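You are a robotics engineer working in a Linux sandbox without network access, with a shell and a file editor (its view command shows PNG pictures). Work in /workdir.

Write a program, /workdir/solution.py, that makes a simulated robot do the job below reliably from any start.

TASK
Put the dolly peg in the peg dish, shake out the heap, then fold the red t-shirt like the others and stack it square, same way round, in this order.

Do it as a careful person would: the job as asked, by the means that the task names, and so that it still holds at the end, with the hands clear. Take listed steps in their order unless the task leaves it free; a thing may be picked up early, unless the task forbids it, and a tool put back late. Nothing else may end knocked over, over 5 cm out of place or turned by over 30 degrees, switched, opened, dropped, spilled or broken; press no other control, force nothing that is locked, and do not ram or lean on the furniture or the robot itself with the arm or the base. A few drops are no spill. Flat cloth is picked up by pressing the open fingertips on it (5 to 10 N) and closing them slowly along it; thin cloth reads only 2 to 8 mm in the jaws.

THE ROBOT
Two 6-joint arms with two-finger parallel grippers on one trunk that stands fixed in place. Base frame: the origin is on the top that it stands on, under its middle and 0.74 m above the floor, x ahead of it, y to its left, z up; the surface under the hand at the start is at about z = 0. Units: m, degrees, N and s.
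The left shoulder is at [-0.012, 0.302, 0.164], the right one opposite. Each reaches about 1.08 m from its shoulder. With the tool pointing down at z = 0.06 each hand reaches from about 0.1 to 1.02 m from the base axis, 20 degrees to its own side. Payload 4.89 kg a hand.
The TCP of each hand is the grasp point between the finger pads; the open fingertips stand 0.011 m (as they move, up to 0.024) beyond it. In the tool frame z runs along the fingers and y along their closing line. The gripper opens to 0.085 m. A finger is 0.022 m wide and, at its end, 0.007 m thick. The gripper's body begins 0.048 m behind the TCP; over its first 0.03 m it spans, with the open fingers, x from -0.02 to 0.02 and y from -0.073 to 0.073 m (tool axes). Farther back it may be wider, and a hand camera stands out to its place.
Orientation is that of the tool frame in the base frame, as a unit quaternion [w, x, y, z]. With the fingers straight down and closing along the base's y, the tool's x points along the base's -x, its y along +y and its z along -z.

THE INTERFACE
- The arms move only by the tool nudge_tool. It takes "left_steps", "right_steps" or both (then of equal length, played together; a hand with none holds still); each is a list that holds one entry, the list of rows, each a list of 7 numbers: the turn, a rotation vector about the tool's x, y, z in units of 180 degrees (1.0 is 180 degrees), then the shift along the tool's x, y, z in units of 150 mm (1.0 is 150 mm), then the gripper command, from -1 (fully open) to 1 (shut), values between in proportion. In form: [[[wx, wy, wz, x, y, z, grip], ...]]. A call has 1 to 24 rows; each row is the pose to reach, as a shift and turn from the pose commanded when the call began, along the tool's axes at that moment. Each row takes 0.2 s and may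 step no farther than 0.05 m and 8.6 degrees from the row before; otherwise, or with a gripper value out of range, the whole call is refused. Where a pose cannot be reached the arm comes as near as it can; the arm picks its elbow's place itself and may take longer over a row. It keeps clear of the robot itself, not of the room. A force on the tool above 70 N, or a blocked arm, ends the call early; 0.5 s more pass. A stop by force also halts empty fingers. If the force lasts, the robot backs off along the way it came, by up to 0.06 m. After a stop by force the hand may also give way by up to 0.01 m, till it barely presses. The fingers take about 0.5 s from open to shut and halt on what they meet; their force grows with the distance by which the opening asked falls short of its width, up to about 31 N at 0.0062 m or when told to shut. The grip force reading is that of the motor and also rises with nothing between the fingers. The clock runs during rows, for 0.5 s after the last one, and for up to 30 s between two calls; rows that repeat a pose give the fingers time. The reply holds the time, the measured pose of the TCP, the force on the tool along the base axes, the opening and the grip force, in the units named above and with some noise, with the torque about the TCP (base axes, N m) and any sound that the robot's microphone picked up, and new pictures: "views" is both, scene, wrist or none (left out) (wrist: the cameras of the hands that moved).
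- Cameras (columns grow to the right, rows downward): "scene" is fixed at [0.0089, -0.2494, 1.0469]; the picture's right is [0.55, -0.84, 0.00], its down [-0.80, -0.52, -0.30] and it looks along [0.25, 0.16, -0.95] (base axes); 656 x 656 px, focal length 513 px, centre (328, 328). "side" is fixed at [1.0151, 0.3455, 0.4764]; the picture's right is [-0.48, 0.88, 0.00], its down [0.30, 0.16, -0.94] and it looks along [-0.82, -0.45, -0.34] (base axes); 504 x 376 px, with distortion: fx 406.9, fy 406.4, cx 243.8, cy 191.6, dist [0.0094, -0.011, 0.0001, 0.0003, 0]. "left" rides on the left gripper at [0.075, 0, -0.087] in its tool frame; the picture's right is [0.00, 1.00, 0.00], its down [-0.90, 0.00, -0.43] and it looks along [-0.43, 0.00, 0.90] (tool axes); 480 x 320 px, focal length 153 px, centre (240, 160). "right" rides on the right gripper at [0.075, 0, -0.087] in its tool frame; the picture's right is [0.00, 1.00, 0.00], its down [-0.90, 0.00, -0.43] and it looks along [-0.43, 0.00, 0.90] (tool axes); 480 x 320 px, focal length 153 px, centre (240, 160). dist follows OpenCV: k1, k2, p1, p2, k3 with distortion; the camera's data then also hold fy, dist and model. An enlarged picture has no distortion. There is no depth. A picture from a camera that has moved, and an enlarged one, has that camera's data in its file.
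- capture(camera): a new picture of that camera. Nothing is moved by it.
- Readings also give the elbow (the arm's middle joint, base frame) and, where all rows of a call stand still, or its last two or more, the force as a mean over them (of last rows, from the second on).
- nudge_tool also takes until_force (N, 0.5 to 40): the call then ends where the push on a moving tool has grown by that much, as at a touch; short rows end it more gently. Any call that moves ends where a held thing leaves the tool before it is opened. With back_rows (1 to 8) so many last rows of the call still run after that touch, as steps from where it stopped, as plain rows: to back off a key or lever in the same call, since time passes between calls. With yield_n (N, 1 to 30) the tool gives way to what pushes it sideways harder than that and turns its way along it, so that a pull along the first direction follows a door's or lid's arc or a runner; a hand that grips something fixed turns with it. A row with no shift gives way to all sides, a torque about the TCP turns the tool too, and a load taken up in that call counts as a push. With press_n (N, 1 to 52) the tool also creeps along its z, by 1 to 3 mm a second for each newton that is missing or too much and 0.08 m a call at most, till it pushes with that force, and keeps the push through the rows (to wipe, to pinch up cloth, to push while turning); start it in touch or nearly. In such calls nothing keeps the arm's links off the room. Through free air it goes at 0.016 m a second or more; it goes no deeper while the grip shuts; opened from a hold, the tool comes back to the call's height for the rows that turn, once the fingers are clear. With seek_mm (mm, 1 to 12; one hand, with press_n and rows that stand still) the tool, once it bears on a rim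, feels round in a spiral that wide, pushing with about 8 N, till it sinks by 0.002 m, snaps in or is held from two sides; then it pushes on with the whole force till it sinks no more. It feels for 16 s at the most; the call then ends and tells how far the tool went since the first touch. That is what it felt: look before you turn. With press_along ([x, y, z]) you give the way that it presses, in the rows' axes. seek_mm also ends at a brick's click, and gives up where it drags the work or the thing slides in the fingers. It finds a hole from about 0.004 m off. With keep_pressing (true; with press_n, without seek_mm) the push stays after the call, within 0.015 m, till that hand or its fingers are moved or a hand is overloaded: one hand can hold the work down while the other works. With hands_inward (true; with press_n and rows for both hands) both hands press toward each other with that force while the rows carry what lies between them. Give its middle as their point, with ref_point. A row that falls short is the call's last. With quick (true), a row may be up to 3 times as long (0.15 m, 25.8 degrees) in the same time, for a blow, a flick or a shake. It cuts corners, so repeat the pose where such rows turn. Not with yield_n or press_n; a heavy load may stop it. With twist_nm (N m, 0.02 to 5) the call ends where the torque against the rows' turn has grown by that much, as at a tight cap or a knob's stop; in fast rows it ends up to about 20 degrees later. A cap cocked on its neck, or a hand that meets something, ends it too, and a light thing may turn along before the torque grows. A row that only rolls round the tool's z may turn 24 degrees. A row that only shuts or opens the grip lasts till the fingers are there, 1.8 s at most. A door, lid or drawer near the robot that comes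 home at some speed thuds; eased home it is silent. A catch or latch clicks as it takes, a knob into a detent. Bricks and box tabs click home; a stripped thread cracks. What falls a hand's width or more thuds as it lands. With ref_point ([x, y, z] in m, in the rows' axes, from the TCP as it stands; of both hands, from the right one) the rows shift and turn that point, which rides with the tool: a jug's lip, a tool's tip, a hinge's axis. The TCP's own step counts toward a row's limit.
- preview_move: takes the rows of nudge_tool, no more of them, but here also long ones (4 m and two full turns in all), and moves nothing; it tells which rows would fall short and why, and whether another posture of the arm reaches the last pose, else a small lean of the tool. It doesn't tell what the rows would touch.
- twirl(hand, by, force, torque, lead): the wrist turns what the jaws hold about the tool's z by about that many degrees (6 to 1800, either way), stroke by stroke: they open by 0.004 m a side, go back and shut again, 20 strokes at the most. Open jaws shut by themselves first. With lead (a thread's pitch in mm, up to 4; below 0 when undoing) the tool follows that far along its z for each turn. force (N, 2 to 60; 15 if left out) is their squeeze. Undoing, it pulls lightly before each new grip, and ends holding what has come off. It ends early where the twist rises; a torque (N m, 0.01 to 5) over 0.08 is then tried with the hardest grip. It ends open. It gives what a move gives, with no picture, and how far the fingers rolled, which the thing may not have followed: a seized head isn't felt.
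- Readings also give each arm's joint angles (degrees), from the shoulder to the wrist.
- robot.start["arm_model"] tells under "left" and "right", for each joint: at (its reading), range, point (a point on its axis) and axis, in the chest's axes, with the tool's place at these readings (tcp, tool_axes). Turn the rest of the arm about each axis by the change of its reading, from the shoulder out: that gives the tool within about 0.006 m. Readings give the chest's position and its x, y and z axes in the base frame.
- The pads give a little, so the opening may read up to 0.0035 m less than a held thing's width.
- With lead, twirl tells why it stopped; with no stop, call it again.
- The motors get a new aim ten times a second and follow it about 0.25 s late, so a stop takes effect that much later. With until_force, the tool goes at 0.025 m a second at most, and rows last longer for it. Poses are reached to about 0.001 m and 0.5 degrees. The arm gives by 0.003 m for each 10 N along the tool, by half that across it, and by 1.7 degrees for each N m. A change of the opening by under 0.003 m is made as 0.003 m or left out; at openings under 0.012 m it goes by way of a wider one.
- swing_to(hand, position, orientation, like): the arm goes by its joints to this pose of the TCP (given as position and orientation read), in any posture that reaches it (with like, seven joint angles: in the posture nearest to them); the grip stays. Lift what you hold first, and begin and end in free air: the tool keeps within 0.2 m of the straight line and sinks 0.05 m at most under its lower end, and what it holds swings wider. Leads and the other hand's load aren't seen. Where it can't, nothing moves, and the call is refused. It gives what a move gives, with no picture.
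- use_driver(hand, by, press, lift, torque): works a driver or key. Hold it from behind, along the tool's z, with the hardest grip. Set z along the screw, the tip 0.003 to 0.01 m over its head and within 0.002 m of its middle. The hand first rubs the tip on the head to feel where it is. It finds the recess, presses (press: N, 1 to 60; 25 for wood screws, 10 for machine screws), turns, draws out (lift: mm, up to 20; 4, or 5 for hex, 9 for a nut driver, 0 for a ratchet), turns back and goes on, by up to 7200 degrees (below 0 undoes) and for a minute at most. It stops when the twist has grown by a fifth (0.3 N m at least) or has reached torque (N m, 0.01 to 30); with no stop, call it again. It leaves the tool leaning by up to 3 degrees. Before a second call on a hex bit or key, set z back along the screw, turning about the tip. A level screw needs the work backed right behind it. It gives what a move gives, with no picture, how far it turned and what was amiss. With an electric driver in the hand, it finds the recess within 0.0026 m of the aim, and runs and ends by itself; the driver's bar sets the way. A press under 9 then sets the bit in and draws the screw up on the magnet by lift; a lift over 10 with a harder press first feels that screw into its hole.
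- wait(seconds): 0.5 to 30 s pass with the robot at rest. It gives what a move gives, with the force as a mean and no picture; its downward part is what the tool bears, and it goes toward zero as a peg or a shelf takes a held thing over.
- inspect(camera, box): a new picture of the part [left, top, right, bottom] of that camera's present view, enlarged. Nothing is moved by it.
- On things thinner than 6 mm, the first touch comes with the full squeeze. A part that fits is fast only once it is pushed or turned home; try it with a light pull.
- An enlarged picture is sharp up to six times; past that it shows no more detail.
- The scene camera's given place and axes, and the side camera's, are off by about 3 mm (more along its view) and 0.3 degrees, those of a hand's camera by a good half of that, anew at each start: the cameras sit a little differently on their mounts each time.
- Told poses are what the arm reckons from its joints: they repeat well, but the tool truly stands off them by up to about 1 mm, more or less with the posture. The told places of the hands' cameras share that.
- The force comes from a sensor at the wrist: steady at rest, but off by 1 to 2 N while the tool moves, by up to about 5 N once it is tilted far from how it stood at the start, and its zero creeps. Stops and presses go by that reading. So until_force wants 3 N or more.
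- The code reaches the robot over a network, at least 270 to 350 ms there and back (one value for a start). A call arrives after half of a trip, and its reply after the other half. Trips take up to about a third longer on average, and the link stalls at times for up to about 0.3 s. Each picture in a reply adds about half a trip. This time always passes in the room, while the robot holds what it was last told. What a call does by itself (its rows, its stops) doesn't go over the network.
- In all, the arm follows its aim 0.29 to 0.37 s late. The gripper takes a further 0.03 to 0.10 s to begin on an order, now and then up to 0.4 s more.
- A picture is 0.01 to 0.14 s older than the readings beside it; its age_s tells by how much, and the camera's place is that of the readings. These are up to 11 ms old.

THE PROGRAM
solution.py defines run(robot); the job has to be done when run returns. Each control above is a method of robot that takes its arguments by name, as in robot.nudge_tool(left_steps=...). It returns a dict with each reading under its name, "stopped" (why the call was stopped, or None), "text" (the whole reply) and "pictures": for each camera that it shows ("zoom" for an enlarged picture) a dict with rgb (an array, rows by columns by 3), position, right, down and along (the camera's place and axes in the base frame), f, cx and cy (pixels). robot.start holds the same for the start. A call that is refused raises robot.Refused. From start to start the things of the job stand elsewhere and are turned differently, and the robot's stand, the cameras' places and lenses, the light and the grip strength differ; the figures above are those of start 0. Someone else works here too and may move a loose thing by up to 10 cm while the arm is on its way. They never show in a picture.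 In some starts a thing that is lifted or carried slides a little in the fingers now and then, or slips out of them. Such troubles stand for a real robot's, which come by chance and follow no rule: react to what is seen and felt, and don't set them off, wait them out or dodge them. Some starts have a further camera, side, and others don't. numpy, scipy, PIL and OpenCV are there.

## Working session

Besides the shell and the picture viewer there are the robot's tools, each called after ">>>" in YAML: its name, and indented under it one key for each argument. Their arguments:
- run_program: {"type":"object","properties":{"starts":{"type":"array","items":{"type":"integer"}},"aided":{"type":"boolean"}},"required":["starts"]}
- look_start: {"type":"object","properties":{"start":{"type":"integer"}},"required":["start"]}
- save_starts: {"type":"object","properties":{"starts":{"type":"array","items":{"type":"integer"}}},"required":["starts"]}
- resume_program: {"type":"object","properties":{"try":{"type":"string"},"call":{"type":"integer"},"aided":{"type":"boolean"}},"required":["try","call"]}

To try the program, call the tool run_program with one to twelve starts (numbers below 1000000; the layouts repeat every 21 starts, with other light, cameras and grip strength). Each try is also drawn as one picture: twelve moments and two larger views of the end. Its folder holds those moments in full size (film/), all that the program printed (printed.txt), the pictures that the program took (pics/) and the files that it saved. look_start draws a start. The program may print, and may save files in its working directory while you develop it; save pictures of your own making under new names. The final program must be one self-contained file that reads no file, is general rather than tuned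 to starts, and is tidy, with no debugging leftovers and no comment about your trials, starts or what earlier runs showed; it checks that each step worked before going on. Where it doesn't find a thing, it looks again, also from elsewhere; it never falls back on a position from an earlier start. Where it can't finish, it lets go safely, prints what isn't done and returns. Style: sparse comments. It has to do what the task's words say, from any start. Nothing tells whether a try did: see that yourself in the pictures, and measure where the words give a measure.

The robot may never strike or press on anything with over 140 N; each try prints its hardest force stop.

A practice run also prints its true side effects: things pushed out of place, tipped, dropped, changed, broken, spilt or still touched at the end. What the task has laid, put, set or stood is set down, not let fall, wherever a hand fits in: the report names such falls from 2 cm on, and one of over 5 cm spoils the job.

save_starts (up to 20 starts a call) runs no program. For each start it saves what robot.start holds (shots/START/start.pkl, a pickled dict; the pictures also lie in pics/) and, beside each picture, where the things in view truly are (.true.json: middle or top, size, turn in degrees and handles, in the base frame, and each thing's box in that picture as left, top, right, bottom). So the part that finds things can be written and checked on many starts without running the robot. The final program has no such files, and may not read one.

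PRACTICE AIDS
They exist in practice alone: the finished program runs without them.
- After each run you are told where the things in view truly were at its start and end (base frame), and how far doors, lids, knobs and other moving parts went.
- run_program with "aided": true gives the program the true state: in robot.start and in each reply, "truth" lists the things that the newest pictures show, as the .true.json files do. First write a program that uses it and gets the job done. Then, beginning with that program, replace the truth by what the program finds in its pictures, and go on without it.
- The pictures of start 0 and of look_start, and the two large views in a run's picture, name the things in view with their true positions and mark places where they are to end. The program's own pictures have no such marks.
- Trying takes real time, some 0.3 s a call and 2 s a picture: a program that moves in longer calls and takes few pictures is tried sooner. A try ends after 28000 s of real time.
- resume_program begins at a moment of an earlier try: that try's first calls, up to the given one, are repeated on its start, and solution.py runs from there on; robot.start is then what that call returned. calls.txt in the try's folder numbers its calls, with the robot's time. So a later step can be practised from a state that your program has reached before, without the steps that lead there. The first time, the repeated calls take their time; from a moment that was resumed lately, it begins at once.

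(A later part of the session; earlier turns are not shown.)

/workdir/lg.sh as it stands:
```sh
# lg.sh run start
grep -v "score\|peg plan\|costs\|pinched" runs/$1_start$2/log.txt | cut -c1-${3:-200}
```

```bash
cd /workdir && cat m.py | head -120; for s in 0 5 15 20 8; do echo == $s; sh lg.sh 018 $s 150 | awk '/REACH/{exit} {print}' | grep -E "^see|fit|^trail|^lay|DROP|STOP|UNT|foldable|neckline"; done
```

```text
from mock import *
import solution, traceback
solution.VAR['print']=len(sys.argv)<3 or sys.argv[2]=='v'
solution.VAR['mock']=1; solution.VAR['cycles']=int(os.environ.get('CYC',1))
if not solution.VAR['print']: solution.log=lambda *a:solution._LOG.append(' '.join(map(str,a)))
for i in map(int,sys.argv[1].split(',')):
    solution._LOG.clear()
    m=Mock(i,layout(i),verbose=solution.VAR['print']); t=time.time()
    try: solution.run(m)
    except Exception: traceback.print_exc()
    L=solution._LOG
    print('==',i,'cpu %.0f sim %.0f'%(time.time()-t,m.t),' '.join(l.split()[0] for l in L if not l.startswith((' ','see'))),[l for l in L if l.startswith("hande")],m.warn[:2],sorted(set(w[1][:9] for w in m.warn)),len(m.warn),flush=True)
    open('v/mock%d.txt'%i,'w').write('\n'.join(L))
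m.sheet(6,36)
== 0
see 32 [ 0.313 -0.462  8.285  0.207  0.189] 0.028 [(0.2, 0.103)]
   fit 1.56 flat 3.87 fault 0.214 [  0.26  -0.52 344.77 269.38  -0.  ]
trail right [ 0.355 -0.535] [ 0.47 -0.49] [0.54 0.04]
see 65 [ 0.512 -0.159 63.807  0.422  0.22 ] 0.056 [(0.4, 0.049)]
   fit 0.32 flat 1.50 fault 0.158 [  0.56  -0.18 267.26  90.39  -0.  ]
trail right [ 0.503 -0.359] [ 0.47 -0.49] [0.54 0.04]
see 95 [ 0.479 -0.115 96.457  0.406  0.203] 0.05 [(0.36, 0.051)]
   fit 0.38 flat 1.78 fault 0.149 [  0.58  -0.12 275.94  90.06  -0.  ]
trail right [ 0.523 -0.298] [ 0.47 -0.49] [0.54 0.04]
see 126 [ 0.506 -0.079 86.337  0.373  0.172] 0.042 [(0.3, 0.063)]
   fit 0.65 flat 2.29 fault 0.228 [ 0.43 -0.06 92.74 89.97 -0.  ]
trail right [ 0.439 -0.033] [ 0.47 -0.49] [0.54 0.04]
see 161 [ 0.538 -0.145 88.037  0.445  0.185] 0.053 [(0.38, 0.046)]
   fit 0.38 flat 1.62 fault 0.103 [  0.45  -0.15 267.48 270.05  -0.  ]
lay [ 0.56 -0.15] 82 0.417 -> [ 0.34 -0.31] 202.5 -1 112
see 202 [  0.435  -0.277 110.919   0.496   0.252] 0.085 [(0.6, 0.025)]
   fit 0.08 flat 0.70 fault 0.057 [  0.36  -0.34 268.41 292.39   0.03]
lay [ 0.37 -0.12] 171 0.264 -> [ 0.29 -0.26] 210.0 -1 120
see 238 [ 0.451 -0.164 34.794  0.432  0.389] 0.119 [(0.83, 0.029)]
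   fit 0.08 flat 0.19 fault 0.030 [  0.48  -0.18  32.45 263.82   0.12]
lay [ 0.61 -0.1 ] 121 0.24 -> [ 0.33 -0.3 ] 225.0 -1 135
   STOP None ['left hand out of reach, approached as far as the arm can: row 7 (row 7: the arm would meet the other arm; short by 0.009 m and 0.0 degr
see 271 [ 0.415 -0.178 50.851  0.432  0.361] 0.124 [(0.85, 0.028)]
   fit 0.09 flat 0.15 fault 0.024 [  0.4   -0.18 219.67 271.82   0.14]
   neckline 0.023
   foldable 43 0.069 0.051
== 5
see 28 [  0.607   0.609 112.574   0.211   0.19 ] 0.029 [(0.19, 0.103)]
   fit 1.49 flat 3.78 fault 0.199 [  0.68   0.57  88.86 269.89  -0.  ]
trail left [0.556 0.686] [0.53 0.69] [0.6  0.16]
see 65 [  0.561   0.308 107.39    0.416   0.158] 0.046 [(0.32, 0.058)]
   fit 0.51 flat 2.01 fault 0.118 [  0.48   0.3  107.31  89.96  -0.  ]
trail left [0.454 0.475] [0.53 0.69] [0.6  0.16]
see 104 [ 0.577  0.354 92.993  0.446  0.225] 0.065 [(0.45, 0.04)]
   fit 0.24 flat 1.18 fault 0.082 [  0.66   0.38  86.53 267.63   0.  ]
trail left [0.661 0.568] [0.53 0.69] [0.6  0.16]
see 138 [ 0.513  0.357 81.169  0.445  0.26 ] 0.064 [(0.45, 0.04)]
   fit 0.34 flat 1.18 fault 0.130 [  0.62   0.38 206.23 142.3    0.02]
trail left [0.652 0.539] [0.53 0.69] [0.6  0.16]
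see 170 [  0.57    0.34  107.223   0.424   0.212] 0.057 [(0.4, 0.04)]
   fit 0.36 flat 1.44 fault 0.135 [  0.63   0.37  94.74 269.41  -0.  ]
trail left [0.589 0.546] [0.53 0.69] [0.6  0.16]
see 199 [ 0.552  0.336 88.373  0.438  0.232] 0.062 [(0.44, 0.038)]
   fit 0.30 flat 1.25 fault 0.130 [  0.49   0.34 108.6   90.51   0.01]
lay [0.53 0.34] 107 0.431 -> [0.75 0.33] 330.0 1 60
   STOP None ['left hand out of reach, approached as far as the arm can: row 1 (row 1: the arm would meet the other arm; short by 0.006 m and 0.0 degr
see 238 [ 0.632  0.408 59.656  0.465  0.341] 0.109 [(0.75, 0.034)]
   fit 0.05 flat 0.31 fault 0.105 [  0.68   0.38 329.79 361.39   0.1 ]
lay [0.49 0.48] 61 0.276 -> [0.48 0.57] 135.0 -1 45
see 276 [  0.631   0.443 133.318   0.438   0.43 ] 0.141 [(0.95, 0.026)]
   fit 0.03 flat 0.05 fault 0.006 [  0.62   0.42 312.59 275.36   0.2 ]
   neckline 0.025
   foldable 3 0.05 0.078
== 15
see 24 [  0.554   0.289 132.628   0.21    0.189] 0.028 [(0.2, 0.103)]
   fit 1.47 flat 3.88 fault 0.215 [  0.63   0.22 216.25  89.82  -0.  ]
trail left [0.476 0.339] [ 0.41 -0.07] [0.48 0.46]
see 57 [ 0.448  0.262 91.669  0.444  0.145] 0.046 [(0.32, 0.046)]
   fit 0.52 flat 2.03 fault 0.142 [  0.53   0.25 268.35  90.04  -0.  ]
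trail left [0.48  0.057] [ 0.41 -0.07] [0.48 0.46]
see 91 [ 0.511  0.27  75.872  0.427  0.237] 0.061 [(0.43, 0.053)]
   fit 0.25 flat 1.30 fault 0.138 [  0.55   0.25 280.84  89.94  -0.  ]
trail left [0.559 0.052] [ 0.41 -0.07] [0.48 0.46]
see 126 [ 0.497  0.218 71.534  0.488  0.228] 0.066 [(0.47, 0.038)]
   fit 0.23 flat 1.12 fault 0.132 [  0.38   0.23 248.66 269.65  -0.  ]
trail left [0.541 0.04 ] [ 0.41 -0.07] [0.48 0.46]
see 162 [ 0.468  0.277 67.113  0.402  0.221] 0.06 [(0.42, 0.061)]
   fit 0.34 flat 1.34 fault 0.079 [  0.36   0.26 356.69 174.33   0.01]
trail left [0.483 0.067] [ 0.41 -0.07] [0.48 0.46]
see 196 [ 0.448  0.262 83.602  0.483  0.206] 0.064 [(0.45, 0.036)]
   fit 0.25 flat 1.20 fault 0.119 [  0.54   0.22 266.95  90.24  -0.  ]
lay [0.49 0.26] 94 0.459 -> [0.38 0.23] 165.0 -1 75
see 240 [ 0.487  0.225 78.567  0.511  0.292] 0.083 [(0.59, 0.032)]
   fit 0.12 flat 0.75 fault 0.120 [  0.4    0.23  28.75 135.83   0.04]
lay [0.54 0.3 ] 121 0.243 -> [0.61 0.3 ] 45.0 1 135
see 271 [ 0.495  0.192 44.458  0.421  0.384] 0.128 [(0.88, 0.034)]
   fit 0.08 flat 0.11 fault 0.014 [  0.51   0.19  45.46 273.3    0.18]
   neckline 0.080
lay [0.62 0.31] -45 0.247 -> [ 0.61 -0.02] 315.0 1 45
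see 306 [  0.523   0.08  141.591   0.421   0.407] 0.127 [(0.87, 0.039)]
   fit 0.07 flat 0.12 fault 0.035 [  0.51   0.05 320.9  265.18   0.15]
   neckline 0.023
lay [ 0.63 -0.05] 50 0.247 -> [0.61 0.3 ] 45.0 1 135
see 342 [ 0.483  0.202 47.902  0.432  0.411] 0.133 [(0.89, 0.03)]
   fit 0.03 flat 0.08 fault 0.012 [  0.51   0.19  48.45 265.32   0.16]
   neckline 0.022
   foldable 6 0.044 0.166
== 20
see 26 [  0.687   0.634 121.73    0.21    0.19 ] 0.029 [(0.2, 0.103)]
   fit 1.48 flat 3.84 fault 0.207 [  0.75   0.55 201.41  90.42  -0.  ]
trail left [0.597 0.681] [0.61 0.75] [0.68 0.22]
see 62 [ 0.648  0.383 83.294  0.451  0.202] 0.058 [(0.41, 0.045)]
   fit 0.36 flat 1.42 fault 0.153 [  0.75   0.38  90.35 269.87  -0.  ]
trail left [0.683 0.591] [0.61 0.75] [0.68 0.22]
see 103 [ 0.654  0.403 96.228  0.474  0.148] 0.047 [(0.34, 0.04)]
   fit 0.52 flat 1.94 fault 0.154 [ 0.56  0.43 89.18 89.89 -0.  ]
lay [0.64 0.4 ] 100 0.443 -> [0.67 0.47] 0.0 1 90
see 140 [ 0.592  0.469 88.519  0.511  0.216] 0.053 [(0.39, 0.036)]
   fit 0.52 flat 1.62 fault 0.207 [  0.71   0.5  133.1  226.86   0.  ]
trail left [0.678 0.228] [0.61 0.75] [0.68 0.22]
see 180 [  0.657   0.465 111.78    0.508   0.144] 0.049 [(0.36, 0.046)]
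   fit 0.50 flat 1.85 fault 0.131 [  0.57   0.45 288.05 270.11  -0.  ]
lay [0.62 0.45] 106 0.479 -> [0.67 0.47] 0.0 1 90
see 216 [ 0.558  0.463 88.871  0.522  0.318] 0.102 [(0.71, 0.021)]
   fit 0.07 flat 0.48 fault 0.043 [  0.63   0.47 142.45 220.09   0.07]
lay [0.5  0.57] 55 0.251 -> [0.8  0.32] 337.5 1 68
see 243 [  0.645   0.36  161.309   0.419   0.382] 0.126 [(0.86, 0.028)]
   fit 0.07 flat 0.13 fault 0.022 [  0.66   0.38 344.98  93.85   0.14]
   neckline 0.023
   foldable 28 0.019 0.005
== 8
see 26 [0.287 0.383 6.922 0.21  0.191] 0.029 [(0.2, 0.103)]
   fit 1.49 flat 3.81 fault 0.231 [  0.34   0.46 164.96 270.2   -0.  ]
trail left [0.38  0.329] [0.33 0.01] [0.53 0.5 ]
see 59 [ 0.448  0.359 69.996  0.367  0.188] 0.041 [(0.29, 0.059)]
   fit 0.70 flat 2.40 fault 0.139 [  0.53   0.35 258.07  90.05  -0.  ]
trail left [0.449 0.177] [0.33 0.01] [0.53 0.5 ]
see 92 [ 0.429  0.331 80.381  0.47   0.216] 0.064 [(0.45, 0.046)]
   fit 0.27 flat 1.21 fault 0.130 [  0.54   0.29 156.76 197.5   -0.  ]
lay [0.47 0.33] 69 0.451 -> [0.27 0.32] 135.0 -1 45
see 139 [ 0.341  0.236 54.134  0.478  0.322] 0.099 [(0.68, 0.022)]
   fit 0.07 flat 0.50 fault 0.049 [  0.3    0.29   0.47 138.92   0.07]
lay [0.46 0.29] 91 0.246 -> [0.48 0.35] 37.5 1 128
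see 173 [  0.343   0.247 128.38    0.48    0.43 ] 0.138 [(0.94, 0.018)]
   fit 0.06 flat 0.07 fault 0.014 [  0.35   0.25  40.35 111.43   0.2 ]
   neckline 0.080
lay [0.48 0.35] 128 0.246 -> [0.33 0.03] 255.0 -1 165
see 204 [ 0.359  0.183 75.584  0.409  0.402] 0.123 [(0.84, 0.039)]
   fit 0.12 flat 0.16 fault 0.037 [  0.38   0.17 257.05  96.96   0.15]
   neckline 0.024
lay [0.33 0.01] -12 0.247 -> [0.5  0.26] 22.5 1 112
see 239 [ 0.343  0.195 19.219  0.42   0.42 ] 0.129 [(0.87, 0.039)]
   fit 0.09 flat 0.11 fault 0.020 [  0.36   0.18  18.04 265.14   0.15]
   neckline 0.025
   foldable 0 0.024 0.03
```

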